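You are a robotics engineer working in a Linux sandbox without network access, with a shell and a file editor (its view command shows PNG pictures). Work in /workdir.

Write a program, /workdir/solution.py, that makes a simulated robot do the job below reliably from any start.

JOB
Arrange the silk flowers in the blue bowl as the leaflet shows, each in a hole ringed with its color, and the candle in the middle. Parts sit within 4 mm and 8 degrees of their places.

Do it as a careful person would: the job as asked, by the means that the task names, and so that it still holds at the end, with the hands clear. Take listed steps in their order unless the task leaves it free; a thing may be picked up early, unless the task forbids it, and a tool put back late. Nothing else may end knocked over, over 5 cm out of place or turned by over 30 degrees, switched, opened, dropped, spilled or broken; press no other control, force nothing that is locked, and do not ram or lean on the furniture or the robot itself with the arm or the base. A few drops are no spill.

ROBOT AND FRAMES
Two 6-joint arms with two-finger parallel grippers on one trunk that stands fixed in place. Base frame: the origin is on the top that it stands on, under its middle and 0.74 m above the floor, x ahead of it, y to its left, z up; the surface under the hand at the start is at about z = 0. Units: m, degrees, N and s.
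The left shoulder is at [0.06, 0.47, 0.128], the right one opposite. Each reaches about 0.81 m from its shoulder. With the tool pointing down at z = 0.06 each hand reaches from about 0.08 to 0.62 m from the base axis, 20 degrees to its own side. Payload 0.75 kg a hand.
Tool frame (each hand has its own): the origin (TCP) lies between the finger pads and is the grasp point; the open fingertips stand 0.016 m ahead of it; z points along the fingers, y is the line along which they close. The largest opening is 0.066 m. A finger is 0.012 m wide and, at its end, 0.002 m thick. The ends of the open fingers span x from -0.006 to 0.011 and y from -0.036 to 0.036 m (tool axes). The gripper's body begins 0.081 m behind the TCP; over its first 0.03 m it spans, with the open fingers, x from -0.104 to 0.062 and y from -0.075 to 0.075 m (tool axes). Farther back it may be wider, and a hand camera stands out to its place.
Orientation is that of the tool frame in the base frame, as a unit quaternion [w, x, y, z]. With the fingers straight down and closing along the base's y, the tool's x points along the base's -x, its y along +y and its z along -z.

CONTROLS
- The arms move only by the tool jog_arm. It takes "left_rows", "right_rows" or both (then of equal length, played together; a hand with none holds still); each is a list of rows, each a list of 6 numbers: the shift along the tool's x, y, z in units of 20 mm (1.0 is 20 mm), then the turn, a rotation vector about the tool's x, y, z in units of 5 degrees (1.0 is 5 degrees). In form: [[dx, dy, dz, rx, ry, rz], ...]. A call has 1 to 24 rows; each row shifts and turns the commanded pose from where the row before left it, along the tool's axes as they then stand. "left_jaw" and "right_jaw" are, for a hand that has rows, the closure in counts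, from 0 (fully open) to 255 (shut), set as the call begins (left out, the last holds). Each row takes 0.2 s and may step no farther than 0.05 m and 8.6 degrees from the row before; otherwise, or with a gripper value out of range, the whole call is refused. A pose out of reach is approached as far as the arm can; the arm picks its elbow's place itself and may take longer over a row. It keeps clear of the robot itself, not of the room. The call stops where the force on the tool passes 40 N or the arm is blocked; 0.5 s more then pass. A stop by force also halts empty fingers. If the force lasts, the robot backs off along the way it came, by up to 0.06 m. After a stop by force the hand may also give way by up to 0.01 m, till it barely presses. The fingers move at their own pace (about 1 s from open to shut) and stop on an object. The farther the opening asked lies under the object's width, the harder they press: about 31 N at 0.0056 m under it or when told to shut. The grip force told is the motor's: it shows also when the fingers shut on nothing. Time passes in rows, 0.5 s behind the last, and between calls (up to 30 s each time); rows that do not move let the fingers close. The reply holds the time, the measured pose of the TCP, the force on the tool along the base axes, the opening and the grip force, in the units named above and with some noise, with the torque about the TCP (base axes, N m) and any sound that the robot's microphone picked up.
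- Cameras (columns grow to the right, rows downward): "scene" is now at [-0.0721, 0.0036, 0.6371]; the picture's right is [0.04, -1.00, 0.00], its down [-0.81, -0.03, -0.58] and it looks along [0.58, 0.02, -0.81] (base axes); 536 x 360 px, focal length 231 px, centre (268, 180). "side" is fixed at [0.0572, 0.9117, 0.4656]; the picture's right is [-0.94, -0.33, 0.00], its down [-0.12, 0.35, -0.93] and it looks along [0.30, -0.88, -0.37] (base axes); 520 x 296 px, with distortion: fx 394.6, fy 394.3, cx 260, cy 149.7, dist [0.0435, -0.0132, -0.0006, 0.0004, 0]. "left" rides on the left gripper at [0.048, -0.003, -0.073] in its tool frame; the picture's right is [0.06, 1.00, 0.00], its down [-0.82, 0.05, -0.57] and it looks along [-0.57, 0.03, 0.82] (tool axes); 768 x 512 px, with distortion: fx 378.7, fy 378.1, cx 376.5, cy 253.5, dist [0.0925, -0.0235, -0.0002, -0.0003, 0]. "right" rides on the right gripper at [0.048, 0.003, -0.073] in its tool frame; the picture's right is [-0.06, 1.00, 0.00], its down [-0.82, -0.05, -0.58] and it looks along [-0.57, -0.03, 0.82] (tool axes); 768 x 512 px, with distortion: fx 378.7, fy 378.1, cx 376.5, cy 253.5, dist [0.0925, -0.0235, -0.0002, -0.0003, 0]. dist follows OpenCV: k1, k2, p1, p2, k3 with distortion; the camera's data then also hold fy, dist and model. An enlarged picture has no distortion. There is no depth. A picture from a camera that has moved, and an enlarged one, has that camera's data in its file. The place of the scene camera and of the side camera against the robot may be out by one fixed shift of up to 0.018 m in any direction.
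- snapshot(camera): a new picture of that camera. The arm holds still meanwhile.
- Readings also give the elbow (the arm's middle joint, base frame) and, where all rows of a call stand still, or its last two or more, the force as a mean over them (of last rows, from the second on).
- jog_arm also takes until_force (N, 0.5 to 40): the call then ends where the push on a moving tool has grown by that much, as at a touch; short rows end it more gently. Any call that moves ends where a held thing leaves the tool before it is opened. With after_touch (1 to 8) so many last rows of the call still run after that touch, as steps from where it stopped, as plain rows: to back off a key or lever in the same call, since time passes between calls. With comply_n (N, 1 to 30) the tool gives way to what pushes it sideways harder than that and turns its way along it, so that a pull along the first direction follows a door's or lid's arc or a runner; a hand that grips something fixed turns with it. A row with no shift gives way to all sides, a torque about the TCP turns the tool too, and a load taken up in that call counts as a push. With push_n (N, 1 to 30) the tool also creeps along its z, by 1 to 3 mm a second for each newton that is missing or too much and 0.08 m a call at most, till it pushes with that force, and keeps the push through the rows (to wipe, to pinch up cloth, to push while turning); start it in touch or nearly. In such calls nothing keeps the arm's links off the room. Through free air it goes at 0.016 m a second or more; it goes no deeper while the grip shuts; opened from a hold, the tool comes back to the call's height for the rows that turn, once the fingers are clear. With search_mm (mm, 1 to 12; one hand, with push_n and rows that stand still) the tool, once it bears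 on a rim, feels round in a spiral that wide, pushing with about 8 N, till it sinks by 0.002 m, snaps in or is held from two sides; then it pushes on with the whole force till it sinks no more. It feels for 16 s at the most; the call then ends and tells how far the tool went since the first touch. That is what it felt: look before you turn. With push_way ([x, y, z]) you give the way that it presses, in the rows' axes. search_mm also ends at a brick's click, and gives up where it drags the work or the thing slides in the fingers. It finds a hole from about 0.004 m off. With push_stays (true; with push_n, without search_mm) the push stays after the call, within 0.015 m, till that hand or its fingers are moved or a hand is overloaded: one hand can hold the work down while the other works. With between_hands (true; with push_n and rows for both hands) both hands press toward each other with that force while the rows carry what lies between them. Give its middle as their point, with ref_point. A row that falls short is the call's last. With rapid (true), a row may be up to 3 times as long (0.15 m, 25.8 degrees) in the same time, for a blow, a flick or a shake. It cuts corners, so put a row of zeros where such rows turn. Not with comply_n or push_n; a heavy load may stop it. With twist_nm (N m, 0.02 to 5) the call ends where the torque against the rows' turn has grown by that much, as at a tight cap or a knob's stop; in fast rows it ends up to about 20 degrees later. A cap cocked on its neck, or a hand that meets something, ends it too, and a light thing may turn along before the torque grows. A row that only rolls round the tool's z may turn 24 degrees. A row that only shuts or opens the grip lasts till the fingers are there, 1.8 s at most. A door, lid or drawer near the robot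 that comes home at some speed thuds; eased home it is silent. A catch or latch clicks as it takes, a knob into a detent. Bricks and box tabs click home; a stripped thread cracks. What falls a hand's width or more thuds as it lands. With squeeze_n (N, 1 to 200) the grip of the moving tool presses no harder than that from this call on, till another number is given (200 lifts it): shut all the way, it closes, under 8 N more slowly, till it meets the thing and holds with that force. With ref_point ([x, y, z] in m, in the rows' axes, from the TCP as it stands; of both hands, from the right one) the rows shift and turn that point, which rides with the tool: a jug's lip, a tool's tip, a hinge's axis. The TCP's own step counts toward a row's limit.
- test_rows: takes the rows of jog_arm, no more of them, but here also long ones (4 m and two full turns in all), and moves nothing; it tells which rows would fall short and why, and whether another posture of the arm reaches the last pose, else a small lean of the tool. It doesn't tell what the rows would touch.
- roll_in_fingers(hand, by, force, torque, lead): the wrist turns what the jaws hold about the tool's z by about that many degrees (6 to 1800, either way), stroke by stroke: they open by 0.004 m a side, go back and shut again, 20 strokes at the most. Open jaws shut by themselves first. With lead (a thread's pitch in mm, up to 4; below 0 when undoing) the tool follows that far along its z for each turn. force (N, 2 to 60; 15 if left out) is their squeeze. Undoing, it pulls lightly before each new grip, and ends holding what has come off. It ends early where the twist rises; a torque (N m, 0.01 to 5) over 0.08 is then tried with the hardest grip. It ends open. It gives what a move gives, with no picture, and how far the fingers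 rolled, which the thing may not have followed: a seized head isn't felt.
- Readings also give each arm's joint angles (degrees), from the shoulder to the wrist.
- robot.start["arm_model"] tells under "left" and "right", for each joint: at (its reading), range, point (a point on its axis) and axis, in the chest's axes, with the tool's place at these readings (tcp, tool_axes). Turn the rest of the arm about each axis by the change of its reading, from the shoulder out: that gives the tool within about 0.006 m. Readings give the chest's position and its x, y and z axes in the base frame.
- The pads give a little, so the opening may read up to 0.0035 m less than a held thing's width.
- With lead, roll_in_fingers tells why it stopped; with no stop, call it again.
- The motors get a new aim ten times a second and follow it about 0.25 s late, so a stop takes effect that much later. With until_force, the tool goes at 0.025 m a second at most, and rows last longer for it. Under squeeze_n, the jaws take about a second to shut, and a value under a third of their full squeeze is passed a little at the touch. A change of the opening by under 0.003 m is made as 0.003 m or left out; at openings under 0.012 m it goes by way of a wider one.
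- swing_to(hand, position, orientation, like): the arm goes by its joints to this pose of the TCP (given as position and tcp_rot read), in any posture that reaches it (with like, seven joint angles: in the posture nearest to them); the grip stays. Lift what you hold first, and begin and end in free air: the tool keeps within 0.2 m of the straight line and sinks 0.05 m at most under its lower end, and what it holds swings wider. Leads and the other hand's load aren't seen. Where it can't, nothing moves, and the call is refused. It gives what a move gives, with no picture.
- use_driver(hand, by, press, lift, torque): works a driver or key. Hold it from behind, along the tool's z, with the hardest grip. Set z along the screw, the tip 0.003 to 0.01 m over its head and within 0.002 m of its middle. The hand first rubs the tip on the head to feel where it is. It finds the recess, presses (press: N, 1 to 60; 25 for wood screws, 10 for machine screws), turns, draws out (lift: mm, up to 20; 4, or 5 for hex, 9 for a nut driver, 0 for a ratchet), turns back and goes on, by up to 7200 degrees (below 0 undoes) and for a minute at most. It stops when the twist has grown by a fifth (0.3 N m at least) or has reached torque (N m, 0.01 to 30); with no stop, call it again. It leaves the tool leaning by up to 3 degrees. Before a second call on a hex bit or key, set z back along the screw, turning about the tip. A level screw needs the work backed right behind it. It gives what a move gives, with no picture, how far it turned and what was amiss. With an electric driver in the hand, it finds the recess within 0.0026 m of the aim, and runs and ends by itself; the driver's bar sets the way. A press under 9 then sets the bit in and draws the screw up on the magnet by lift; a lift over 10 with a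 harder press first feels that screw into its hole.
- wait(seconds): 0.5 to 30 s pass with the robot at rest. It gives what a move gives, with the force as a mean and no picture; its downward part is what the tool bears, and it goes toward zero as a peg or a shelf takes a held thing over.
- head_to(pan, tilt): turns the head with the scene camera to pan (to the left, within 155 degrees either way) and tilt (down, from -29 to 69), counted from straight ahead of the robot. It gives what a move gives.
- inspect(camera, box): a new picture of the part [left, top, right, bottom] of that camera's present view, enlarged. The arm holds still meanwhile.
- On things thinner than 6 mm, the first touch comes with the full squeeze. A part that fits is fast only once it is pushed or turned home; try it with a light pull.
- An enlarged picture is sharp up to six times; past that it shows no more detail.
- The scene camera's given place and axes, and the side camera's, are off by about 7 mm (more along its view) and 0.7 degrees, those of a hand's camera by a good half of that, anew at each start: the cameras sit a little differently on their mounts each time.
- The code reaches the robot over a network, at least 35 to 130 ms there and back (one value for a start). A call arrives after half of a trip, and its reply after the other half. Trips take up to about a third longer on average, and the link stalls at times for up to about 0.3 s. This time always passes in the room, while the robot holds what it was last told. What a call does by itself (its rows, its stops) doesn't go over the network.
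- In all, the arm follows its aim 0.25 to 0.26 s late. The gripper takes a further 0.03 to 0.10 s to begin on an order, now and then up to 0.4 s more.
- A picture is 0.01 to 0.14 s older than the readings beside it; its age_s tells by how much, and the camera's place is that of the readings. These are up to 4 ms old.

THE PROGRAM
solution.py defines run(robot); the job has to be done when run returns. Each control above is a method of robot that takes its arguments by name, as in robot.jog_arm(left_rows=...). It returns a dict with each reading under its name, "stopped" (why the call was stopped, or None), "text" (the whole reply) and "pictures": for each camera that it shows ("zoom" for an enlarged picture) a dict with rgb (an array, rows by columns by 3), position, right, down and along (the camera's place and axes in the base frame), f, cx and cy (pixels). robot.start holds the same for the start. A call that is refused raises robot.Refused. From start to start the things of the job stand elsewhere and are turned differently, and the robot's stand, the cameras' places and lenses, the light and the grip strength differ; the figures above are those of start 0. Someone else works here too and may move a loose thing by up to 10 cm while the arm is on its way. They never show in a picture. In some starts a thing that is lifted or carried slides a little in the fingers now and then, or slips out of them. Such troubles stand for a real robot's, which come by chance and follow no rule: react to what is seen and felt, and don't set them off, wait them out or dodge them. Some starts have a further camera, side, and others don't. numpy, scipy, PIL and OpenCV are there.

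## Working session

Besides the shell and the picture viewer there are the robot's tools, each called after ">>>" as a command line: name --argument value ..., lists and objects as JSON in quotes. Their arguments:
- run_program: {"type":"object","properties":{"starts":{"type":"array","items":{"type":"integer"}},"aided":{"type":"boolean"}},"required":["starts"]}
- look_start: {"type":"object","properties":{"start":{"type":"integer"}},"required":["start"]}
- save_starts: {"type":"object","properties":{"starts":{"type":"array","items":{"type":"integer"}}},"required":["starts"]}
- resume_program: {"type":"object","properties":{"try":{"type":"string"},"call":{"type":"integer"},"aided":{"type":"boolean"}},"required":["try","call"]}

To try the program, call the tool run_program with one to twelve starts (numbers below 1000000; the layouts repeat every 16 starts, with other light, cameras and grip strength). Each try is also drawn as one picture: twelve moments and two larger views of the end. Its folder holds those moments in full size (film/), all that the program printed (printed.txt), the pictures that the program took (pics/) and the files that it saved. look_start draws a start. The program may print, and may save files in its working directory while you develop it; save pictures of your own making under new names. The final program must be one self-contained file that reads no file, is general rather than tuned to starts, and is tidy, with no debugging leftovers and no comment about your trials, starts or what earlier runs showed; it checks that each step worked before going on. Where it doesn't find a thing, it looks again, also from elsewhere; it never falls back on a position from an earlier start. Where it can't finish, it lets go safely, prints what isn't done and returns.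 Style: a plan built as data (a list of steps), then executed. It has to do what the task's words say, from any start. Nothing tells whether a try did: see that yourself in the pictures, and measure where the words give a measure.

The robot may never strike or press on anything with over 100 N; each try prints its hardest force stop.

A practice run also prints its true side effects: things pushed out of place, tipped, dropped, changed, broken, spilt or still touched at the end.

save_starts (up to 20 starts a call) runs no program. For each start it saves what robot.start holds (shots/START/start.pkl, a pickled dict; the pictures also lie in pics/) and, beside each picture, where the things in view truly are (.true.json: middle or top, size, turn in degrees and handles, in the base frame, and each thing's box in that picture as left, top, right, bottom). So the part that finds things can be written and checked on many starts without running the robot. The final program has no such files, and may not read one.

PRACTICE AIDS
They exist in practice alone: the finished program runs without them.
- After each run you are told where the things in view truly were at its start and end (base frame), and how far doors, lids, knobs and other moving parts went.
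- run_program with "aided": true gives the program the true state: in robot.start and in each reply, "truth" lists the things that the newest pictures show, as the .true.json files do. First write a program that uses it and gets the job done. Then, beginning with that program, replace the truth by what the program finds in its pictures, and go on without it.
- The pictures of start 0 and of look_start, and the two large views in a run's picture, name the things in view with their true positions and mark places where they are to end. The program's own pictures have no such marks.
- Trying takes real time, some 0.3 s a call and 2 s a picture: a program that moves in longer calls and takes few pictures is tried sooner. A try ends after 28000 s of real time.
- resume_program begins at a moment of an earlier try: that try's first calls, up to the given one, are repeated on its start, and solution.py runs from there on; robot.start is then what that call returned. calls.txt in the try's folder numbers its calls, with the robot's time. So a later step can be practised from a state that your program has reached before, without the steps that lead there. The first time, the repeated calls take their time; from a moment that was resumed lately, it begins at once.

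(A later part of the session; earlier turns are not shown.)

```bash
cd /workdir/dev; cat s6_job.py
```

```text
# ---------------------------------------------------------------- the steps of the job

TRIES = 10
CUP_WIDTH = 0.0274    # opening that is read when the frog is held by its cup
FROG_BALLS = np.vstack([np.c_[circle(-0.015 * UP, 0.04), np.full(8, 0.02)], (0, 0, -0.012, 0.02)])
DESCENT = np.array([0.03, 0.024, 0.018, 0.011, 0.004, -0.002, -0.007, -0.012, -0.017])    # heights over a resting place
CLOSING_IN = np.array([-0.016, -0.006, 0.0])                                            # along the tool, to a grip
ENTRY = np.array([-0.004, 0.0, 0.004, 0.008, 0.012, 0.017])                             # depths under a hole's mouth
HOMING = np.array([-0.006, -0.002, 0.001, 0.004, 0.007, 0.01, 0.013])                  # depths past its bottom
AIMS = 0.003 * np.vstack([np.zeros((2, 3)), direction(np.radians([0, 180, 90, 270]))])    # round a hole that is missed


class Job(Planner):
    def __init__(self, robot):
        super().__init__(robot)
        self.put_back = None    # sets down what is held
        self.way_back = None    # the arm that is in a tight place, and the postures that take it out
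        self.whim = 0.0         # after a setback, choices are shaken up by this much

    def carry_out(self, step):
        """Tries the step, looking anew after each setback. Tells whether it was done."""
        for attempt in range(TRIES):
            self.whim = 0.15 * min(attempt, 4)
            try:
                log('STEP', step.name, attempt)  #DEV
                if attempt:
                    self.look_again(thorough=attempt % 2 == 0)
                step.action(self, *step.arguments)
                return True
            except (Setback, self.robot.Refused, ValueError, IndexError) as trouble:
                log_trouble(trouble)  #DEV
                print(f"{step.name}: {trouble}")
        return False

    # ------------------------------------------------------------ moves that all parts share

    def leave(self):
        if self.way_back:
            (arm, postures), self.way_back = self.way_back, None
            arm.send(arm.rows_through(postures, CAREFUL))

    def reach_over(self, arm, tool, opening):
        """Brings the open hand before the pose in which it will close."""
        arm.grip(opening)
        self.travel(arm, arm.backward(tool @ shift(z=-BACK_OFF[-1] - 0.01)))

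    def close_on(self, arm, tool, width, name):
        postures = arm.backward(backed(tool, [0.05, 0.028, 0.0]))
        self.way_back = arm, postures[:1]
        arm.approach(*postures, self.obstacles(arm))
        reached, met = arm.advance(tool, tool[:3, 2], CLOSING_IN, firmness=12)
        if not met and norm((arm.tool - tool)[:3, 3]) > 0.0022:
            reached, met = arm.advance(tool, tool[:3, 2], [0.0], firmness=8)
        if met and reached < -0.007:
            raise Setback(f"something keeps the fingers from the {name}")
        if met:
            arm.move(arm.backward(backed(tool, [0.001 - reached])), CREEP)
        log('  at grasp', ((inverse(tool) @ arm.tool)[:3, 3] * 1000).round(1), arm.force)  #DEV
        opening = arm.opening
        stopped = arm.grip(0)
        log('  grip', arm.opening, width)  #DEV
        if stopped or abs(arm.opening - width) > 0.003 + 0.25 * width:
            arm.grip(opening)
            raise Setback(f"the fingers did not close on the {name}")
        self.way_back = None

    def let_go(self, arm, opening):
        arm.grip(opening)
        arm.load = self.put_back = None
        self.way_back = arm, arm.backward(backed(arm.tool, BACK_OFF[1:]))
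        self.leave()

    def lower_and_let_go(self, arm, tool, radius):
        self.travel(arm, arm.backward(shift(z=0.11) @ tool))
        arm.advance(tool, -UP, -np.r_[0.09, 0.07, 0.055, 0.04, DESCENT[:-2]], firmness=12)
        self.let_go(arm, min(FULL_OPENING, 2 * radius + 0.016))

    def clear_hands(self):
        """Sets down what is still held, and parks the open hands."""
        self.leave()
        for arm in self.arms:
            if arm.load is not None:
                arm.send([STILL] * 5)
                if arm.opening > EMPTY:
                    self.put_back()
                arm.load = None
        for arm in self.arms:
            self.park(arm)
            arm.grip(FULL_OPENING)

    def look_again(self, thorough):
        self.clear_hands()
        self.look_over()
        if not self.table.frog_seated:
            self.survey(0)
            return
        self.review_holes()
        self.survey(4, (40, 90))
        if thorough:
            self.look_under_bowl()

    # ------------------------------------------------------------ getting ready

    def get_ready(self):
        for arm in self.arms:
            arm.grip(FULL_OPENING)
            arm.take_bearings()
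            arm.move([PARKED], FAST)
        self.look_over()
        self.survey(0)

    def calibrate_first(self):
        self.calibrate_on_frog(6)
        self.look_over()
        self.survey(0)

    def calibrate_again(self):
        self.seat_frog()
        self.calibrate_on_frog(5)
        self.look_over()
        self.survey(4)

    # ------------------------------------------------------------ the frog

    def frog_by_hand(self, arm, guess, reach):
        """The frog as the arm's own camera finds it from where it is."""
        frog, agreeing = fit_frog([sight_rings(self.hand_view(arm), guess, reach, 14)], guess, LOOSE_SPREAD / (1, 1, 7, 5, 5, 1))
        log('  frog by hand', agreeing, ((frog - guess)[:3, 3] * 1000).round(1), angle_between(frog[:3, 2], UP).round(1))  #DEV
        if agreeing < 3:
            raise Setback("the frog is not where it should be")
        return frog

    def find_seat(self, arm):
        """Where the middle of the frog's top belongs."""
        table = self.table
        if norm(table.frog[:2, 3] - table.bowl) < BOWL_RADIUS:
            return np.r_[table.bowl, SEATED_HEIGHT]
        views = self.two_views(arm, circle(np.r_[table.bowl, BOWL_HEIGHT], 0.06), (0.2, 0.28), (60, 90))
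        recess, clarity = fit_recess(views, table.bowl)
        log('  recess', recess, clarity)  #DEV
        if clarity < 0.6:
            raise Setback("the bowl's recess is not to be seen")
        table.bowl = recess[:2]
        return recess + UP * (SEATED_HEIGHT - BOWL_HEIGHT)

    def take_frog(self, arm, grasp):
        """Lifts the frog by its cup, and gives its frame in the tool's."""
        table = self.table
        self.reach_over(arm, table.frog @ grasp, 0.05)
        frog = self.frog_by_hand(arm, table.frog, 0.015)
        self.close_on(arm, frog @ grasp, CUP_WIDTH, "frog")
        held = inverse(arm.tool) @ frog
        table.frog, arm.load = None, np.c_[apply(held, FROG_BALLS[:, :3]), FROG_BALLS[:, 3]]
        self.put_back = lambda: self.lower_and_let_go(arm, self.plan_frog_aside(arm, held), CUP_RADIUS)
        arm.move(arm.backward(shifted(arm.tool, [0.04 * UP, 0.09 * UP])), CAREFUL)
        return held

    def check_bowl(self, arm, held):
        """Makes sure that the bowl is still under the held frog."""
        bowl = shift(*self.table.bowl)
        view = self.head_view(corners(bowl[:3, 3] + 0.05 * UP, (0.1, 0.1, 0.03)), frog_solids(arm.tool @ held))
        found, most = BOWL_OUTLINE.evidence([view], bowl, 0.009)
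        log('  bowl under frog', found, most)  #DEV
        if found < 0.3 * most:
            self.park(arm)
            self.overview = self.head.snapshot(self.robot_blockers(self.head))
            self.find_empty_bowl()
            raise Setback("the bowl has been moved")

    def lower_frog(self, arm, held, seat):
        """Sets the held frog down in the recess. If it lands on the edge, it is tried again the way that the edge pushed it."""
        def postures(*heights):
            return arm.backward(shifted(seat @ inverse(held), np.outer(heights, UP)))

        for _ in range(4):
            for _ in range(4):
                before, held = held, inverse(arm.tool) @ self.frog_by_hand(arm, arm.tool @ held, 0.01)
                if arm.tool[2, 3] < (seat @ inverse(held))[2, 3] + 0.05 and norm((held - before)[:2, 3]) < 0.001:
                    break
                arm.approach(*postures(0.07, 0.036, 0.012), self.obstacles(arm))
            free = arm.force
            reached, met = arm.advance(seat @ inverse(held), -UP, -DESCENT, firmness=16)
            log('  frog down', ((arm.tool @ held - seat)[:3, 3] * 1000).round(1), met, arm.force - free)  #DEV
            if not met:
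                break
            if reached > -0.007:
                return seat
            seat = shift(*0.0015 * unit((arm.force - free) * (1, 1, 0))) @ seat
            arm.move(postures(0.07), CAREFUL)
        raise Setback("the frog does not come to rest in the bowl")

    def seat_frog(self):
        table = self.table
        if table.frog_seated:
            return
        arm, grasp, turn = self.plan_frog()
        seat = pose(rot_z(turn), self.find_seat(arm))
        held = self.take_frog(arm, grasp)
        over = arm.backward(shift(z=0.085) @ seat @ inverse(held))
        self.travel(arm, over)
        self.check_bowl(arm, held)
        self.way_back = arm, [over]
        table.frog = self.lower_frog(arm, held, seat)
        self.let_go(arm, 0.05)
        table.frog = self.frog_by_hand(arm, table.frog, 0.008)
        if not table.frog_seated:
            raise Setback("the frog does not sit flat in the bowl")

    # ------------------------------------------------------------ the flowers and the candle

    def next_errand(self, kind):
        """Chooses a part, looks at it from near by and plans for it as it is then found."""
        sticks = [stick for stick in self.table.loose if stick.kind is kind]
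        if not sticks:
            raise Setback(f"no loose {kind.name} is in sight")
        errand = self.plan_errand(sticks, self.whim)
        for _ in range(3):
            arm = errand.arm
            arm.grip(FULL_OPENING)
            errand = self.plan_errand([self.look_closely(arm, errand.stick)], self.whim, errand)
            if errand.arm is arm:
                break
        return errand

    def carry(self, arm, held, radius):
        arm.load = held.balls()
        self.put_back = lambda: self.lay_down(arm, held, radius)

    def take(self, errand):
        arm, hold, stick, table = errand.arm, errand.hold, errand.stick, self.table
        log('  errand', arm.name, 'lean', hold.lean, 'at', hold.at, 'hole', errand.hole and errand.hole.bearing, stick.head)  #DEV
        others = table.built_solids() + table.loose_solids(without=stick)
        self.reach_over(arm, errand.tool, best_opening(errand.tool, hold.radius, others))
        if self.missing(stick, *self.quick_looks(arm, stick)):
            raise Setback(f"the {stick.kind.name} has been moved")
        self.close_on(arm, errand.tool, hold.width, stick.kind.name)
        table.loose.remove(stick)
        self.carry(arm, hold.held(), hold.radius)
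        arm.move(arm.backward(shifted(errand.tool, way_out(stick, others))), CAREFUL)
        if arm.opening < EMPTY:
            raise Setback(f"the {stick.kind.name} did not stay in the fingers")

    def lay_down(self, arm, held, radius):
        tool = self.plan_lay_down(arm, held, radius)
        self.lower_and_let_go(arm, tool, radius)
        self.table.loose.append(held.moved(tool))

    def push_in(self, arm, held, hole, tool, aim):
        """Tries the part in the hole, aiming that far aside. Tells whether it went home; if not, it is taken out again."""
        mouth = self.table.frog @ hole.frame()
        axis, tool = mouth[:3, 2], shift(*mouth[:3, :3] @ aim) @ tool
        over, near, level, inside = arm.backward(shifted(tool, np.outer([OVER_MOUTH, 0.009, 0.0, -0.01], axis)))
        self.travel(arm, over)
        self.way_back = arm, [over]
        with suppress(Setback):
            arm.approach(over, near, inside, self.obstacles(arm))
            self.way_back = arm, [level, over]
            self.table.tried.add(hole)
            depth, met = arm.advance(tool, -axis, ENTRY, firmness=12)
            if not met:
                depth, met = arm.advance(tool, -axis, hole.depth + HOMING, firmness=6.5)
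            log('  pushed', round(depth * 1000, 1), met, arm.force, arm.opening)  #DEV
            if met and depth > hole.depth - 0.008:
                return True
        log('  NOT IN')  #DEV
        self.leave()
        return False

    def insert(self, errand):
        arm, hold, table, held = errand.arm, errand.hold, self.table, errand.hold.held()
        put = self.plan_put(arm, held, hold.radius, errand.hole)
        for aim in AIMS:
            held = self.measure_held(arm, hold, held, arm.backward(put.tool))
            self.carry(arm, held, hold.radius)
            if not self.track_frog():
                log('  LOST FROG')  #DEV
                self.look_over()
                continue
            hole, put = max(((hole, self.plan_put(arm, held, hold.radius, hole)) for hole in table.empty(held.kind)),
                            key=lambda pair: pair[1].score + 2 * (pair[0] is errand.hole))
            if np.isinf(put.score):
                raise Setback(f"the {held.kind.name} can't go into a hole as it is held")
            if self.push_in(arm, held, hole, put.tool, aim):
                opening = best_opening(arm.tool, hold.radius, table.solids())
                table.filled.append(hole)
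                self.let_go(arm, opening)
                return hole
        raise Setback(f"the {held.kind.name} does not go into its hole")

    def check_seated(self, arm, hole):
        stick = seated(hole, self.table.frog)
        if self.missing(stick, *self.quick_looks(arm, stick), lambda: self.two_views(arm, circle(stick.head, 0.02), (0.2, 0.3), (20, 60))):
            if self.track_frog():
                self.table.filled.remove(hole)
            raise Setback(f"the {hole.kind.name} does not stand in its hole")

    def set_parts(self, kind, count):
        """Sets parts of that kind until so many stand in the frog."""
        moves = 0
        while sum(hole.kind is kind for hole in self.table.filled) < count:
            errand = self.next_errand(kind)
            self.take(errand)
            if errand.hole:
                hole = self.insert(errand)
                log_seated(self, errand.arm, hole)  #DEV
                self.check_seated(errand.arm, hole)
                continue
            self.put_back()
            moves += 1
            if moves > 3:
                raise Setback(f"the {kind.name} can't be brought to where it can go into a hole")

    def finish(self):
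        """Checks all parts, sets again any that has come out, and takes the hands away."""
        for kind in KINDS:
            self.set_parts(kind, sum(hole.kind is kind for hole in HOLES))
        self.clear_hands()
        if not self.track_frog():
            raise Setback("the bowl has been moved")
        self.review_holes()
        self.clear_hands()
        if len(self.table.filled) < len(HOLES):
            raise Setback("a part has come out of its hole")


@dataclass(frozen=True)
class Step:
    name: str
    action: callable
    arguments: tuple = ()


PLAN = [
    Step("look over the table", Job.get_ready),
    Step("calibrate on the frog", Job.calibrate_first),
    Step("put the frog into the bowl", Job.seat_frog),
    Step("calibrate on the frog in the bowl and find the flowers", Job.calibrate_again),
    *[Step(f"set {kind.name} {number}", Job.set_parts, (kind, number)) for kind in (MUM, ROSE, TULIP) for number in (1, 2, 3)],
    Step("set the candle", Job.set_parts, (CANDLE, 1)),
    Step("check the centerpiece and take the hands away", Job.finish),
]


def run(robot):
    job = Job(robot)
    watch(job)  #DEV
    for number, step in enumerate(PLAN):
        if not job.carry_out(step):
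            with suppress(Setback, robot.Refused):
                job.clear_hands()
            print("Not done:", "; ".join(step.name for step in PLAN[number:]))
            return
    print("The centerpiece is done.")
```

```bash
cd /workdir/dev; cat s1_base.py
```

```text
"""Builds the silk flower centerpiece: frog into the bowl, nine flowers into the frog, then the candle.

The arms and cameras are first calibrated on the frog's coloured rings.  Every flower is then found
in the pictures, taken by its head, measured in the hand and pushed into its hole along the hole's axis.
"""
from contextlib import suppress
from copy import copy
from dataclasses import dataclass, field, replace
from functools import cached_property
from itertools import product

import cv2
import numpy as np
from scipy.ndimage import maximum_filter
from scipy.optimize import least_squares, linear_sum_assignment
from scipy.sparse.csgraph import dijkstra
from scipy.spatial.transform import Rotation

cv2.setNumThreads(1)
UP = np.array([0.0, 0.0, 1.0])
FAR = 3.0
TABLE_LOW, TABLE_HIGH = np.array([-0.04, -0.66]), np.array([0.76, 0.68])
RNG = np.random.default_rng(0)


class Setback(Exception):
    """A step went wrong in a way that a new look and a new try may mend."""


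# ---------------------------------------------------------------- the parts

@dataclass(frozen=True)
class Kind:
    """A stick-shaped part. Lengths run along its axis from the end that goes into the frog."""
    name: str
    length: float
    stem_radius: float
    bare: float          # the stem has no leaves up to here
    head: float          # middle of the head, where the part is held
    head_radius: float
    head_half: float     # half of the head's length
    grip_width: float    # opening that is read when the head is held
    lying_slope: float   # rise of the axis, in degrees, when the part lies on the table
    stem_colour: str
    head_colour: str


MUM = Kind("white chrysanthemum", 0.119, 0.00325, 0.045, 0.102, 0.022, 0.015, 0.036, 12, "green", "white")
ROSE = Kind("red rose", 0.120, 0.00325, 0.045, 0.103, 0.020, 0.016, 0.032, 11, "green", "red")
TULIP = Kind("yellow tulip", 0.179, 0.00325, 0.092, 0.158, 0.016, 0.021, 0.023, 5, "green", "yellow")
CANDLE = Kind("candle", 0.190, 0.0095, 0.165, 0.165, 0.008, 0.020, 0.013, 0, "ivory", "ivory")
KINDS = (MUM, ROSE, TULIP, CANDLE)

FROG_RADIUS, FROG_HEIGHT, CUP_RADIUS, CUP_HEIGHT = 0.0555, 0.030, 0.0145, 0.024
RING_INNER, RING_OUTER = 0.0065, 0.0092
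BOWL_RADIUS, BOWL_HEIGHT, BOWL_FLOOR = 0.083, 0.071, 0.047
SEATED_HEIGHT = BOWL_FLOOR + FROG_HEIGHT
HOLDER_LENGTHS, HOLDER_WIDTH, HOLDER_HEIGHT, HOLDER_PITCH = (0.204, 0.272), 0.064, 0.035, 0.068
LEAFLET_WIDTH, LEAFLET_HEIGHT, LEAFLET_LEAN = 0.42, 0.29, np.radians(24)


@dataclass(frozen=True)
class Hole:
    """A hole of the frog, in the frame of the frog's top."""
    kind: Kind
    bearing: float
    radius: float
    lean: float
    height: float = 0.0
    depth: float = 0.028

    def frame(self):
        """Frame at the mouth, with z pointing out of the hole."""
        turn = rot_z(np.radians(self.bearing))
        return pose(turn @ rot_y(np.radians(self.lean)), turn @ [self.radius, 0, self.height])


RINGED_HOLES = [Hole(kind, first + 120 * k, radius, lean)
                for kind, first, radius, lean in ((MUM, 0, 0.0445, 24), (ROSE, 60, 0.0445, 24), (TULIP, 30, 0.025, 12))
                for k in range(3)]
HOLES = RINGED_HOLES + [Hole(CANDLE, 0, 0, 0, CUP_HEIGHT, 0.026)]


# ---------------------------------------------------------------- geometry (all of it works on stacks, too)

def rot_about(angle, i, j):
    angle = np.asarray(angle, float)
    out = np.zeros(angle.shape + (3, 3))
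    out[..., 3 - i - j, 3 - i - j] = 1
    out[..., i, i] = out[..., j, j] = np.cos(angle)
    out[..., j, i] = np.sin(angle)
    out[..., i, j] = -out[..., j, i]
    return out


def rot_x(angle):
    return rot_about(angle, 1, 2)


def rot_y(angle):
    return rot_about(angle, 2, 0)


def rot_z(angle):
    return rot_about(angle, 0, 1)


def pose(rotation=np.eye(3), position=(0.0, 0.0, 0.0)):
    rotation, position = np.asarray(rotation, float), np.asarray(position, float)
    out = np.zeros(np.broadcast_shapes(rotation.shape[:-2], position.shape[:-1]) + (4, 4))
    out[..., :3, :3], out[..., :3, 3], out[..., 3, 3] = rotation, position, 1
    return out


def shift(x=0.0, y=0.0, z=0.0):
    return pose(position=np.stack(np.broadcast_arrays(x, y, z), -1))


def nudge(six):
    """Pose made of a shift and a rotation vector."""
    return pose(cv2.Rodrigues(np.array(six[3:], float))[0], six[:3])


def inverse(frame):
    back = np.swapaxes(frame[..., :3, :3], -1, -2)
    return pose(back, -(back @ frame[..., :3, 3:])[..., 0])


def apply(frame, points):
    return np.asarray(points, float) @ np.swapaxes(frame[..., :3, :3], -1, -2) + frame[..., None, :3, 3]


def norm(vectors):
    return np.sqrt(np.sum(np.square(vectors), -1))


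def unit(vectors):
    return np.asarray(vectors, float) / (norm(vectors)[..., None] + 1e-12)


def angle_between(a, b):
    return np.degrees(np.arccos(np.clip(np.sum(unit(a) * unit(b), -1), -1, 1)))


def direction(bearing, rise=0.0):
    bearing, rise = np.broadcast_arrays(bearing, rise)
    return np.stack([np.cos(rise) * np.cos(bearing), np.cos(rise) * np.sin(bearing), np.sin(rise)], -1)


def frame_along(position, z, x_hint=(0.01, 0.003, 1.0)):
    """Frame with the given z axis whose x axis is as near as can be to the hint."""
    z = unit(z)
    x = unit(x_hint - z * np.sum(z * x_hint, -1)[..., None])
    return pose(np.stack([x, np.cross(z, x), np.broadcast_to(z, x.shape)], -1), position)


def grid(*axes):
    """All combinations of the values on the axes, as one flat array for each axis."""
    return [a.ravel() for a in np.meshgrid(*axes, indexing="ij")]


def corners(middle, half):
    return np.asarray(middle) + np.stack(grid(*[(-1, 1)] * 3), -1) * half


def circle(middle, radius):
    return middle + direction(np.arange(8) * np.pi / 4) * radius


# ---------------------------------------------------------------- solids and the model of the table

class Cylinder:
    def __init__(self, a, b, radius):
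        a, b = np.asarray(a, float), np.asarray(b, float)
        self.middle, self.axis, self.half, self.radius = (a + b) / 2, unit(b - a), norm(b - a) / 2, radius
        self.reach = np.hypot(self.half, radius)

    def distance(self, points):
        offset = points - self.middle
        along = offset @ self.axis
        out = np.sqrt(np.maximum(np.einsum("ij,ij->i", offset, offset) - along * along, 0)) - self.radius
        over = np.abs(along) - self.half
        return np.minimum(np.maximum(out, over), 0) + np.hypot(np.maximum(out, 0), np.maximum(over, 0))

    def span(self, eye, rays):
        """Distances along the unit rays at which they go in and come out."""
        start = eye - self.middle
        along, way = start @ self.axis, rays @ self.axis + 1e-9
        a, b = 1 - way * way + 1e-8, np.sum(rays * start, -1) - along * way
        root = np.sqrt(np.maximum(b * b - a * (norm(start) ** 2 - along * along - self.radius ** 2), 0))
        cap = self.half / np.abs(way)
        return np.maximum((-b - root) / a, -along / way - cap), np.minimum((-b + root) / a, -along / way + cap)


class Box:
    def __init__(self, frame, size):
        self.frame, self.half = frame, np.asarray(size) / 2
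        self.middle, self.reach = frame[:3, 3], norm(self.half)

    def distance(self, points):
        out = np.abs((points - self.middle) @ self.frame[:3, :3]) - self.half
        return np.minimum(out.max(-1), 0) + norm(np.maximum(out, 0))

    def span(self, eye, rays):
        """Distances along the unit rays at which they go in and come out."""
        start, way = (eye - self.middle) @ self.frame[:3, :3], rays @ self.frame[:3, :3] + 1e-9
        side = self.half / np.abs(way)
        return (-start / way - side).max(-1), (-start / way + side).min(-1)


def upright(position, low, high, radius):
    return Cylinder([position[0], position[1], low], [position[0], position[1], high], radius)


def gaps(points, solids, limit=0.1):
    """Distance of each point from the nearest solid, up to the limit."""
    flat = points.reshape(-1, 3)
    out, square = np.full(len(flat), limit), np.einsum("ij,ij->i", flat, flat)
    for solid in solids:
        near = np.flatnonzero(square - 2 * flat @ solid.middle < (solid.reach + limit) ** 2 - solid.middle @ solid.middle)
        if len(near):
            out[near] = np.minimum(out[near], solid.distance(flat[near]))
    return out.reshape(points.shape[:-1])


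def ranges(eye, rays, solids):
    """How far each unit ray gets before it meets one of the solids."""
    out = np.full(rays.shape[:-1], FAR)
    for solid in solids:
        near, far = solid.span(eye, rays)
        out = np.where((near < far) & (far > 0), np.minimum(out, near), out)
    return out


@dataclass(eq=False)
class Stick:
    """A flower or the candle: its lower end and the direction from there to its head."""
    kind: Kind
    tip: np.ndarray
    axis: np.ndarray
    score: float = 0.0
    fit: np.ndarray = None    # how well its stem, its lower end and its head fit the pictures (0 to 1)

    def at(self, along):
        return self.tip + np.multiply.outer(along, self.axis)

    @property
    def head(self):
        return self.at(self.kind.head)

    def frame(self):
        return frame_along(self.tip, self.axis)

    def moved(self, frame):
        return replace(self, tip=apply(frame, [self.tip])[0], axis=frame[:3, :3] @ self.axis)

    def solids(self):
        kind = self.kind
        neck = self.at(kind.head - kind.head_half)
        return [Cylinder(self.tip, neck, kind.stem_radius), Cylinder(neck, self.at(kind.length), kind.head_radius)]

    def balls(self, count=9):
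        """Rows of x, y, z and radius: so many for the stem and one for the head."""
        kind = self.kind
        along = np.linspace(kind.stem_radius, kind.head - kind.head_half, count)
        return np.vstack([np.c_[self.at(along), np.full(count, kind.stem_radius)], np.r_[self.head, kind.head_radius]])


def frog_solids(frog):
    top, axis = frog[:3, 3], frog[:3, 2]
    return [Cylinder(top - axis * FROG_HEIGHT, top, FROG_RADIUS), Cylinder(top, top + axis * CUP_HEIGHT, CUP_RADIUS)]


def seated(hole, frog):
    """The part of that hole as it stands when it is home."""
    mouth = frog @ hole.frame()
    return Stick(hole.kind, mouth[:3, 3] - mouth[:3, 2] * hole.depth, mouth[:3, 2])


@dataclass
class Table:
    """What is known of the things on the table."""
    bowl: np.ndarray = None      # x and y of its middle
    frog: np.ndarray = None      # frame of its top
    leaflet: np.ndarray = None   # frame at the middle of its lower edge, x pointing behind it
    holders: list = field(default_factory=list)
    loose: list = field(default_factory=list)
    filled: list = field(default_factory=list)
    tried: set = field(default_factory=set)    # holes into which a part has been pushed, with or without success

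    def bowl_solids(self):
        if self.bowl is None:
            return []
        return [upright(self.bowl, 0.045, BOWL_HEIGHT, BOWL_RADIUS), upright(self.bowl, 0, 0.045, 0.062)]

    def leaflet_solids(self):
        if self.leaflet is None:
            return []
        panel = self.leaflet @ pose(rot_y(LEAFLET_LEAN)) @ shift(0.02, 0, LEAFLET_HEIGHT / 2)
        return [Box(panel, (0.04, LEAFLET_WIDTH, LEAFLET_HEIGHT)),
                Box(self.leaflet @ shift(0.14, 0, 0.07), (0.14, LEAFLET_WIDTH, 0.14))]

    @property
    def frog_seated(self):
        return (self.frog is not None and abs(self.frog[2, 3] - SEATED_HEIGHT) < 0.01
                and angle_between(self.frog[:3, 2], UP) < 3.5 and norm(self.frog[:2, 3] - self.bowl) < 0.01)

    def placed(self):
        return [seated(hole, self.frog) for hole in self.filled]

    def empty(self, kind):
        return [hole for hole in HOLES if hole.kind is kind and hole not in self.filled]

    def fixed_solids(self):
        return self.holders + self.leaflet_solids() + self.bowl_solids() + ([] if self.frog is None else frog_solids(self.frog))

    def loose_solids(self, without=None):
        return [solid for stick in self.loose if stick is not without for solid in stick.solids()]

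    def built_solids(self):
        return self.fixed_solids() + [solid for stick in self.placed() for solid in stick.solids()]

    def solids(self):
        return self.built_solids() + self.loose_solids()


# ---------------------------------------------------------------- the arms

UPPER_ARM, UPPER_BEND, FOREARM, HAND = np.hypot(0.3, 0.06), np.arctan2(0.06, 0.3), 0.3, 0.1997
JOINT_LOW = np.radians([-60, -60, 28, -168, 14, -168])     # inside the real ranges and off the singular postures
JOINT_HIGH = np.radians([150, 66, 170, 168, 120, 168])
JOINT_COST = np.array([1.0, 1.0, 0.8, 0.4, 0.4, 0.3])
PARKED = np.radians([0, -35, 85, 0, 100, 0])
FULL_OPENING = 0.066
EMPTY = 0.002    # fingers that are shut further than this hold nothing
STILL = [0.0] * 6
FAST, BRISK, CAREFUL, SLOW, CREEP = 0.045, 0.015, 0.01, 0.006, 0.003    # the tool's way in one row
SLACK = np.radians([0.28, 0.62, 0.1, 0.1, 0.1, 0.2])     # friction makes a joint trail its command by at least this
RUN_UP = np.radians([1.2, 1.8, 1.6, 2.0, 1.6, 1.8])
PAD = np.array([0.002, 0.0, 0.003])    # where a held thing's axis should pass, in the tool frame

# Balls that cover a finger (x, y beyond the pad, z, radius) and the rest of the hand (x, y, z, radius).
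FINGER_BALLS = np.array([(x, y, z, r) for xs, y, z, r in (
    ((0.000, 0.006), 0.001, 0.014, 0.002), ((-0.002, 0.006), 0.003, 0.007, 0.003),
    ((-0.004, 0.007), 0.0045, 0.0, 0.004), ((-0.007, 0.007), 0.0075, -0.01, 0.006),
    ((-0.009, 0.009), 0.011, -0.022, 0.008), ((-0.012, 0.010), 0.015, -0.036, 0.011),
    ((-0.017, 0.017), 0.016, -0.051, 0.013), ((-0.009, 0.009), 0.016, -0.068, 0.013)) for x in xs])
BRACKET_BALLS = np.array([(-0.088, -0.008, -0.116, 0.023), (-0.088, 0.008, -0.116, 0.023), (-0.055, 0, -0.125, 0.024)])
BODY_BALLS = np.array([(x, y, -0.089, 0.018) for x in (-0.014, 0.01) for y in np.linspace(-0.065, 0.065, 6)]
                      + [(0.05, 0, -0.081, 0.015), (-0.01, 0, -0.12, 0.034), (-0.01, 0, -0.16, 0.038)])
ROBOT_SOLIDS = [Cylinder([0.02, 0, 0], [-0.06, 0, 0.3], 0.032), upright((0.02, 0), 0, 0.025, 0.052)] + [
    solid for y in (-0.47, 0.47) for solid in (upright((0.06, y), 0, 0.02, 0.11), upright((0.06, y), 0, 0.15, 0.075),
                                               Box(shift(-0.07, y, 0.04), (0.14, 0.12, 0.08)))]
KEEP_OUT = [Cylinder([-0.06, 0, 0.3], [-0.13, 0, 0.7], 0.07)] + [upright((0.06, y), 0, 0.095, 0.112) for y in (-0.47, 0.47)]
ROOM_LOW, ROOM_HIGH = np.array([-0.2, -0.76]), np.array([0.8, 0.78])


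def hand_balls(opening, load=None):
    finger = FINGER_BALLS + [0, opening / 2, 0, 0]
    return np.vstack([BRACKET_BALLS, BODY_BALLS, finger, finger * [1, -1, 1, 1]] + ([] if load is None else [load]))


def finger_solids(tool, opening):
    return [Box(tool @ shift(0.001, side * (opening + thick) / 2, (back + front) / 2), (wide, thick + 0.004, front - back))
            for side in (-1, 1) for back, front, wide, thick in
            ((0.003, 0.019, 0.024, 0.007), (-0.012, 0.003, 0.032, 0.014), (-0.07, -0.012, 0.05, 0.026))]


def hand_solids(tool, opening):
    return finger_solids(tool, opening) + [Box(tool @ shift(x, 0, z), size) for x, z, size in (
        (-0.002, -0.09, (0.05, 0.165, 0.04)), (-0.008, -0.16, (0.072, 0.072, 0.14)), (-0.07, -0.118, (0.08, 0.062, 0.048)),
        (0.045, -0.09, (0.04, 0.035, 0.05)))]


class Kinematics:
    def __init__(self, name):
        self.name = name
        self.sign = -1.0 if name == "left" else 1.0
        self.shoulder = np.array([0.06, -0.47 * self.sign, 0.128])

    def chain(self, q):
        """Tool pose, elbow and wrist."""
        waist = rot_z(self.sign * q[..., 0])
        elbow = self.shoulder + (waist @ rot_y(q[..., 1] + UPPER_BEND))[..., 2] * UPPER_ARM
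        forearm = waist @ rot_y(q[..., 1] + q[..., 2])
        wrist = elbow + forearm[..., 2] * FOREARM
        tool = forearm @ rot_z(self.sign * q[..., 3]) @ rot_y(q[..., 4]) @ rot_z(self.sign * q[..., 5])
        return pose(tool, wrist + tool[..., 2] * HAND), elbow, wrist

    def forward(self, q):
        return self.chain(q)[0]

    def backward(self, tool):
        """Joint angles with the elbow up and the wrist bent down. Out of reach, the elbow comes out straight."""
        wrist = tool[..., :3, 3] - tool[..., :3, 2] * HAND - self.shoulder
        waist = np.arctan2(wrist[..., 1], wrist[..., 0])
        bend = np.arccos(np.clip((norm(wrist) ** 2 - UPPER_ARM ** 2 - FOREARM ** 2) / (2 * UPPER_ARM * FOREARM), -1, 1))
        upper = (np.arctan2(norm(wrist[..., :2]), wrist[..., 2])
                 - np.arctan2(FOREARM * np.sin(bend), UPPER_ARM + FOREARM * np.cos(bend)))
        rest = np.swapaxes(rot_z(waist) @ rot_y(upper + bend), -1, -2) @ tool[..., :3, :3]
        return np.stack([self.sign * waist, upper - UPPER_BEND, bend + UPPER_BEND,
                         self.sign * np.arctan2(rest[..., 1, 2], rest[..., 0, 2]),
                         np.arccos(np.clip(rest[..., 2, 2], -1, 1)),
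                         self.sign * np.arctan2(rest[..., 2, 1], -rest[..., 2, 0])], -1)

    def balls(self, q, hand):
        """Middles and radii of the balls that cover the hand and the arm."""
        tool, elbow, wrist = self.chain(q)
        links = [elbow + (wrist - elbow) * t for t in np.linspace(0, 1, 7)] + [(elbow * 3 + self.shoulder) / 4]
        return (np.concatenate([apply(tool, hand[:, :3]), np.stack(links, -2)], -2),
                np.r_[hand[:, 3], 0.055, np.full(6, 0.038), 0.05])

    def solids(self, q, opening):
        tool, elbow, wrist = self.chain(q)
        return [Cylinder(self.shoulder, elbow, 0.06), Cylinder(elbow, wrist, 0.045), *hand_solids(tool, opening)]

    def clearance(self, q, hand, solids, tip_weight=1):
        """Least gap between the arm in these postures and the solids, the room and the arm itself.

        The gap between the fingertips and the table counts tip_weight times.
        """
        middles, radii = self.balls(q, hand)
        gap = np.minimum(gaps(middles, solids), np.minimum(ROOM_HIGH - middles[..., :2], middles[..., :2] - ROOM_LOW).min(-1))
        gap = np.minimum(gap - radii, (middles[..., 2] - radii) * np.where(radii < 0.007, tip_weight, 1))
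        wrist, elbow = middles[..., -2:-1, :], middles[..., -8:-7, :]
        bracket = middles[..., :len(BRACKET_BALLS), :]
        forearm = segment_distance(bracket, elbow, wrist) - BRACKET_BALLS[:, 3] - 0.01
        upper_arm = segment_distance(middles[..., :len(hand), :], self.shoulder, elbow) - hand[:, 3] - 0.045
        return np.minimum(gap.min(-1), np.minimum(forearm.min(-1), upper_arm.min(-1)))


def segment_distance(points, a, b):
    along = np.clip(np.sum((points - a) * (b - a), -1) / np.sum((b - a) ** 2, -1), 0, 1)
    return norm(points - a - along[..., None] * (b - a))


def joint_room(q):
    """How far, in degrees, a posture is from its nearest joint limit."""
    return np.degrees(np.minimum(q - JOINT_LOW, JOINT_HIGH - q).min(-1))


def stroke_room(q):
    """The same for strokes (postures along the last but one axis); none if a joint would wrap round on the way."""
    return np.where(np.abs(np.diff(q, axis=-2)).max((-1, -2)) < 0.8, joint_room(q).min(-1), -1.0)


def effort(a, b):
    return norm((a - b) * JOINT_COST)


def find_path(arm, start, goal, hand, solids, margin):
    """Postures from start to goal between which straight joint moves keep the margin, or None."""
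    ends = np.array([start, goal])
    room = np.minimum(arm.clearance(ends, hand, solids) - 0.002, margin)

    def free(a, b):
        q = np.linspace(a, b, int(effort(a, b) / 0.025) + 2)
        needed = np.minimum(margin, np.minimum(room[0] + 0.04 * effort(q, start), room[1] + 0.04 * effort(q, goal)))
        return np.all(arm.clearance(q, hand, solids) >= needed)

    if free(start, goal):
        return [goal]
    tools = arm.forward(ends)
    ways_out = [step for d in (0.05, 0.1, 0.17) for step in (shift(z=d) @ tools, tools @ shift(z=-d))]
    for count in (25, 60):
        aside = [shift(*RNG.normal((0, 0, 0.07), 0.05)) @ tools for _ in range(count // 3)]
        between = start + (goal - start) * RNG.uniform(0, 1, (count, 1))
        between += RNG.normal([0, -0.3, -0.1, 0, 0, 0], [0.2, 0.25, 0.3, 0.3, 0.3, 0.3], (count, 6))
        nodes = np.vstack([*arm.backward(np.array(ways_out + aside)), ends - [0, 0.4, 0, 0, 0, 0], between, PARKED])
        nodes = np.clip(nodes, JOINT_LOW, JOINT_HIGH)
        nodes = np.vstack([ends, nodes[arm.clearance(nodes, hand, solids) > margin]])
        cost = effort(nodes[:, None], nodes) + 0.15
        checked = set()
        for _ in range(8 * count):
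            before = dijkstra(cost, indices=1, return_predecessors=True)[1]
            if before[0] < 0:
                break
            path = [0]
            while path[-1] != 1:
                path.append(before[path[-1]])
            for edge in zip(path, path[1:]):
                if edge not in checked and not free(*nodes[list(edge)]):
                    cost[edge] = cost[edge[::-1]] = 0
                    break
                checked.add(edge)
            else:
                return list(nodes[path[1:]])
    return None


class Arm(Kinematics):
    """Drives one arm. Postures are true ones: what the motors read plus the calibrated offsets."""

    def __init__(self, robot, name):
        super().__init__(name)
        self.robot = robot
        self.offset = np.zeros(6)    # true minus read joint angles
        self.heading = np.zeros(6)   # which way each joint went last
        self.lag = np.zeros(6)       # how far the joints trail beyond their slack, from sag and friction
        self.jaw = None
        self.load = None             # balls that cover what the hand holds
        self.astray = True           # the pose that the robot aims at is only roughly known
        self.take(robot.start)
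        self.command = self.read_pose

    def take(self, reply):
        w, x, y, z = reply[self.name + "_tcp_rot"]
        self.read_pose = pose(Rotation.from_quat([x, y, z, w]).as_matrix(), reply[self.name + "_position"])
        self.joints = list(reply[self.name + "_joint angles"])
        self.opening = reply[self.name + "_gripper_width"]
        self.force = np.array(reply[self.name + "_force"])

    @property
    def q(self):
        return self.backward(self.read_pose) + self.offset

    @property
    def tool(self):
        return self.forward(self.q)

    def hand(self):
        return hand_balls(self.opening, self.load)

    def take_bearings(self):
        """Commands the present pose outright, so that the rows that follow start from a known one."""
        here = self.read_pose
        x, y, z, w = Rotation.from_matrix(here[:3, :3]).as_quat().tolist()
        with suppress(self.robot.Refused):
            self.take(self.robot.swing_to(hand=self.name, position=here[:3, 3].tolist(), orientation=[w, x, y, z], like=self.joints))
            self.command, self.heading, self.lag, self.astray = here, np.zeros(6), np.zeros(6), False
            log('   bearings', self.name, ((self.read_pose - here)[:3, 3] * 1000).round(1))  #DEV

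    def row_to(self, target):
        step = inverse(self.command) @ target
        self.command = target
        return np.r_[step[:3, 3] / 0.02, Rotation.from_matrix(step[:3, :3]).as_rotvec(degrees=True) / 5].tolist()

    def send(self, rows, **options):
        """Plays the rows; tells why they were stopped, if they were."""
        for first in range(0, len(rows), 24):
            reply = self.robot.jog_arm(**{self.name + "_rows": rows[first:first + 24]}, **options)
            self.take(reply)
            self.astray |= "out of reach" in reply["text"]
            if reply["stopped"]:
                self.command, self.heading, self.lag, self.jaw = self.read_pose, np.zeros(6), np.zeros(6), None
                return reply["stopped"]
        return None

    def rows_through(self, postures, step, rests=0):
        """Rows for straight joint moves through the postures, in which the tool goes at most one step.

        Where a joint turns back, a row of its own first takes up the slack.
        """
        rows, last = [], self.backward(self.command)
        for q in postures:
            q = q - self.offset + self.lag
            way = q + SLACK * self.heading - last
            heading = np.where(np.abs(way) > SLACK, np.sign(way), self.heading)
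            if np.any(heading[:2] != self.heading[:2]) and step < FAST:
                last = last + SLACK * (heading - self.heading)
                rows.append(self.row_to(self.forward(last)))
            self.heading, q = heading, q + SLACK * heading
            tools = self.forward(np.linspace(last, q, 13))
            moves = inverse(tools[:-1]) @ tools[1:]
            turn = np.degrees(Rotation.from_matrix(moves[:, :3, :3]).magnitude().max())
            count = int(12 * max(norm(moves[:, :3, 3]).max() / step, turn / min(8.0, step * 300))) + 1
            rows += [self.row_to(tool) for tool in self.forward(np.linspace(last, q, count + 1)[1:])] + [STILL] * rests
            last = q
        return rows

    def play(self, rows):
        stopped = self.send(rows + [STILL])
        if stopped:
            raise Setback(f"the {self.name} arm was stopped on its way ({stopped})")

    def move(self, postures, step, rests=0):
        self.play(self.rows_through(postures, step, rests))

    def learn(self, wanted, gain=1.0):
        """Adds what the arm fell short of the wanted posture to all further commands."""
        self.lag = np.clip(self.lag + gain * (wanted - self.q), -0.09, 0.09)

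    def approach(self, start, goal, onward, solids):
        """Goes from start to goal in ever shorter moves, each of which makes up for what the last fell short.

        Where there is room, every joint takes a run-up longer than its friction's dead band, the way that it has to go onward.
        """
        longest = goal - np.sign(onward - goal) * np.maximum(np.abs(goal - start), RUN_UP)
        run_ups = np.linspace(longest, start, 5)
        room = self.clearance(run_ups, self.hand(), solids)
        run_up, borne = run_ups[np.argmax(room >= min(room[-1], 0.006))], self.force[2]
        for gains in ((1.0, 0.7, 0.5), (0.6, 0.5, 0.4), (0.6, 0.5, 0.4)):
            rows = self.rows_through([run_up], BRISK, rests=1)
            for left, gain in zip((0.3, 0.14, 0.0), gains):
                wanted = goal + left * (run_up - goal)
                self.play(rows + self.rows_through([wanted], SLOW))
                if self.force[2] - borne > 12:
                    raise Setback(f"something is in the way of the {self.name} hand")
                self.learn(wanted, gain)
                rows = []
                log('   approach', ((self.tool - self.forward(wanted))[:3, 3] * 1000).round(1), np.degrees(self.q - wanted).round(2), 'lag', np.degrees(self.lag).round(2), 'way', np.degrees(goal - run_up).round(1), self.force[2] - borne)  #DEV
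            if norm((self.tool - self.forward(goal))[:3, 3]) < 0.0035:
                return
        raise Setback(f"the {self.name} hand does not get to where it should")

    def advance(self, tool, way, distances, firmness):
        """Shifts the tool from that pose down along the way, by each distance in turn, and steers against drift.

        It has met something where it hardly gets on, and the millimetres that it trails by and the newtons
        that bear it up add up to the firmness. Tells how far it got, and whether it met something.
        """
        def reached():
            return (self.tool - tool)[:3, 3] @ way

        borne = self.force[2]
        for distance in distances:
            before, wanted = reached(), self.backward(shift(*way * distance) @ tool)
            self.move([wanted], CREEP)
            log('   advance', round(distance * 1000), (((self.tool - tool)[:3, 3] - way * distance) @ frame_along(way, way)[:3, :3] * 1000).round(1), self.force, np.degrees(self.q - wanted).round(1), round(self.force[2] - borne, 1))  #DEV
            trail, push = distance - reached(), self.force[2] - borne
            if (trail > reached() - before or push > 10) and 1000 * trail + push > firmness:
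                return reached(), True
            self.learn(wanted, 0.5 if push < 3 else 0.0)
        return reached(), False

    def grip(self, opening):
        """Moves the fingers; tells why they were stopped, if they were."""
        jaw = int(np.clip(round(255 * (1 - opening / FULL_OPENING)), 0, 255))
        if jaw == self.jaw:
            return None
        self.jaw = jaw
        return self.send([STILL] * 6, **{self.name + "_jaw": jaw})
```

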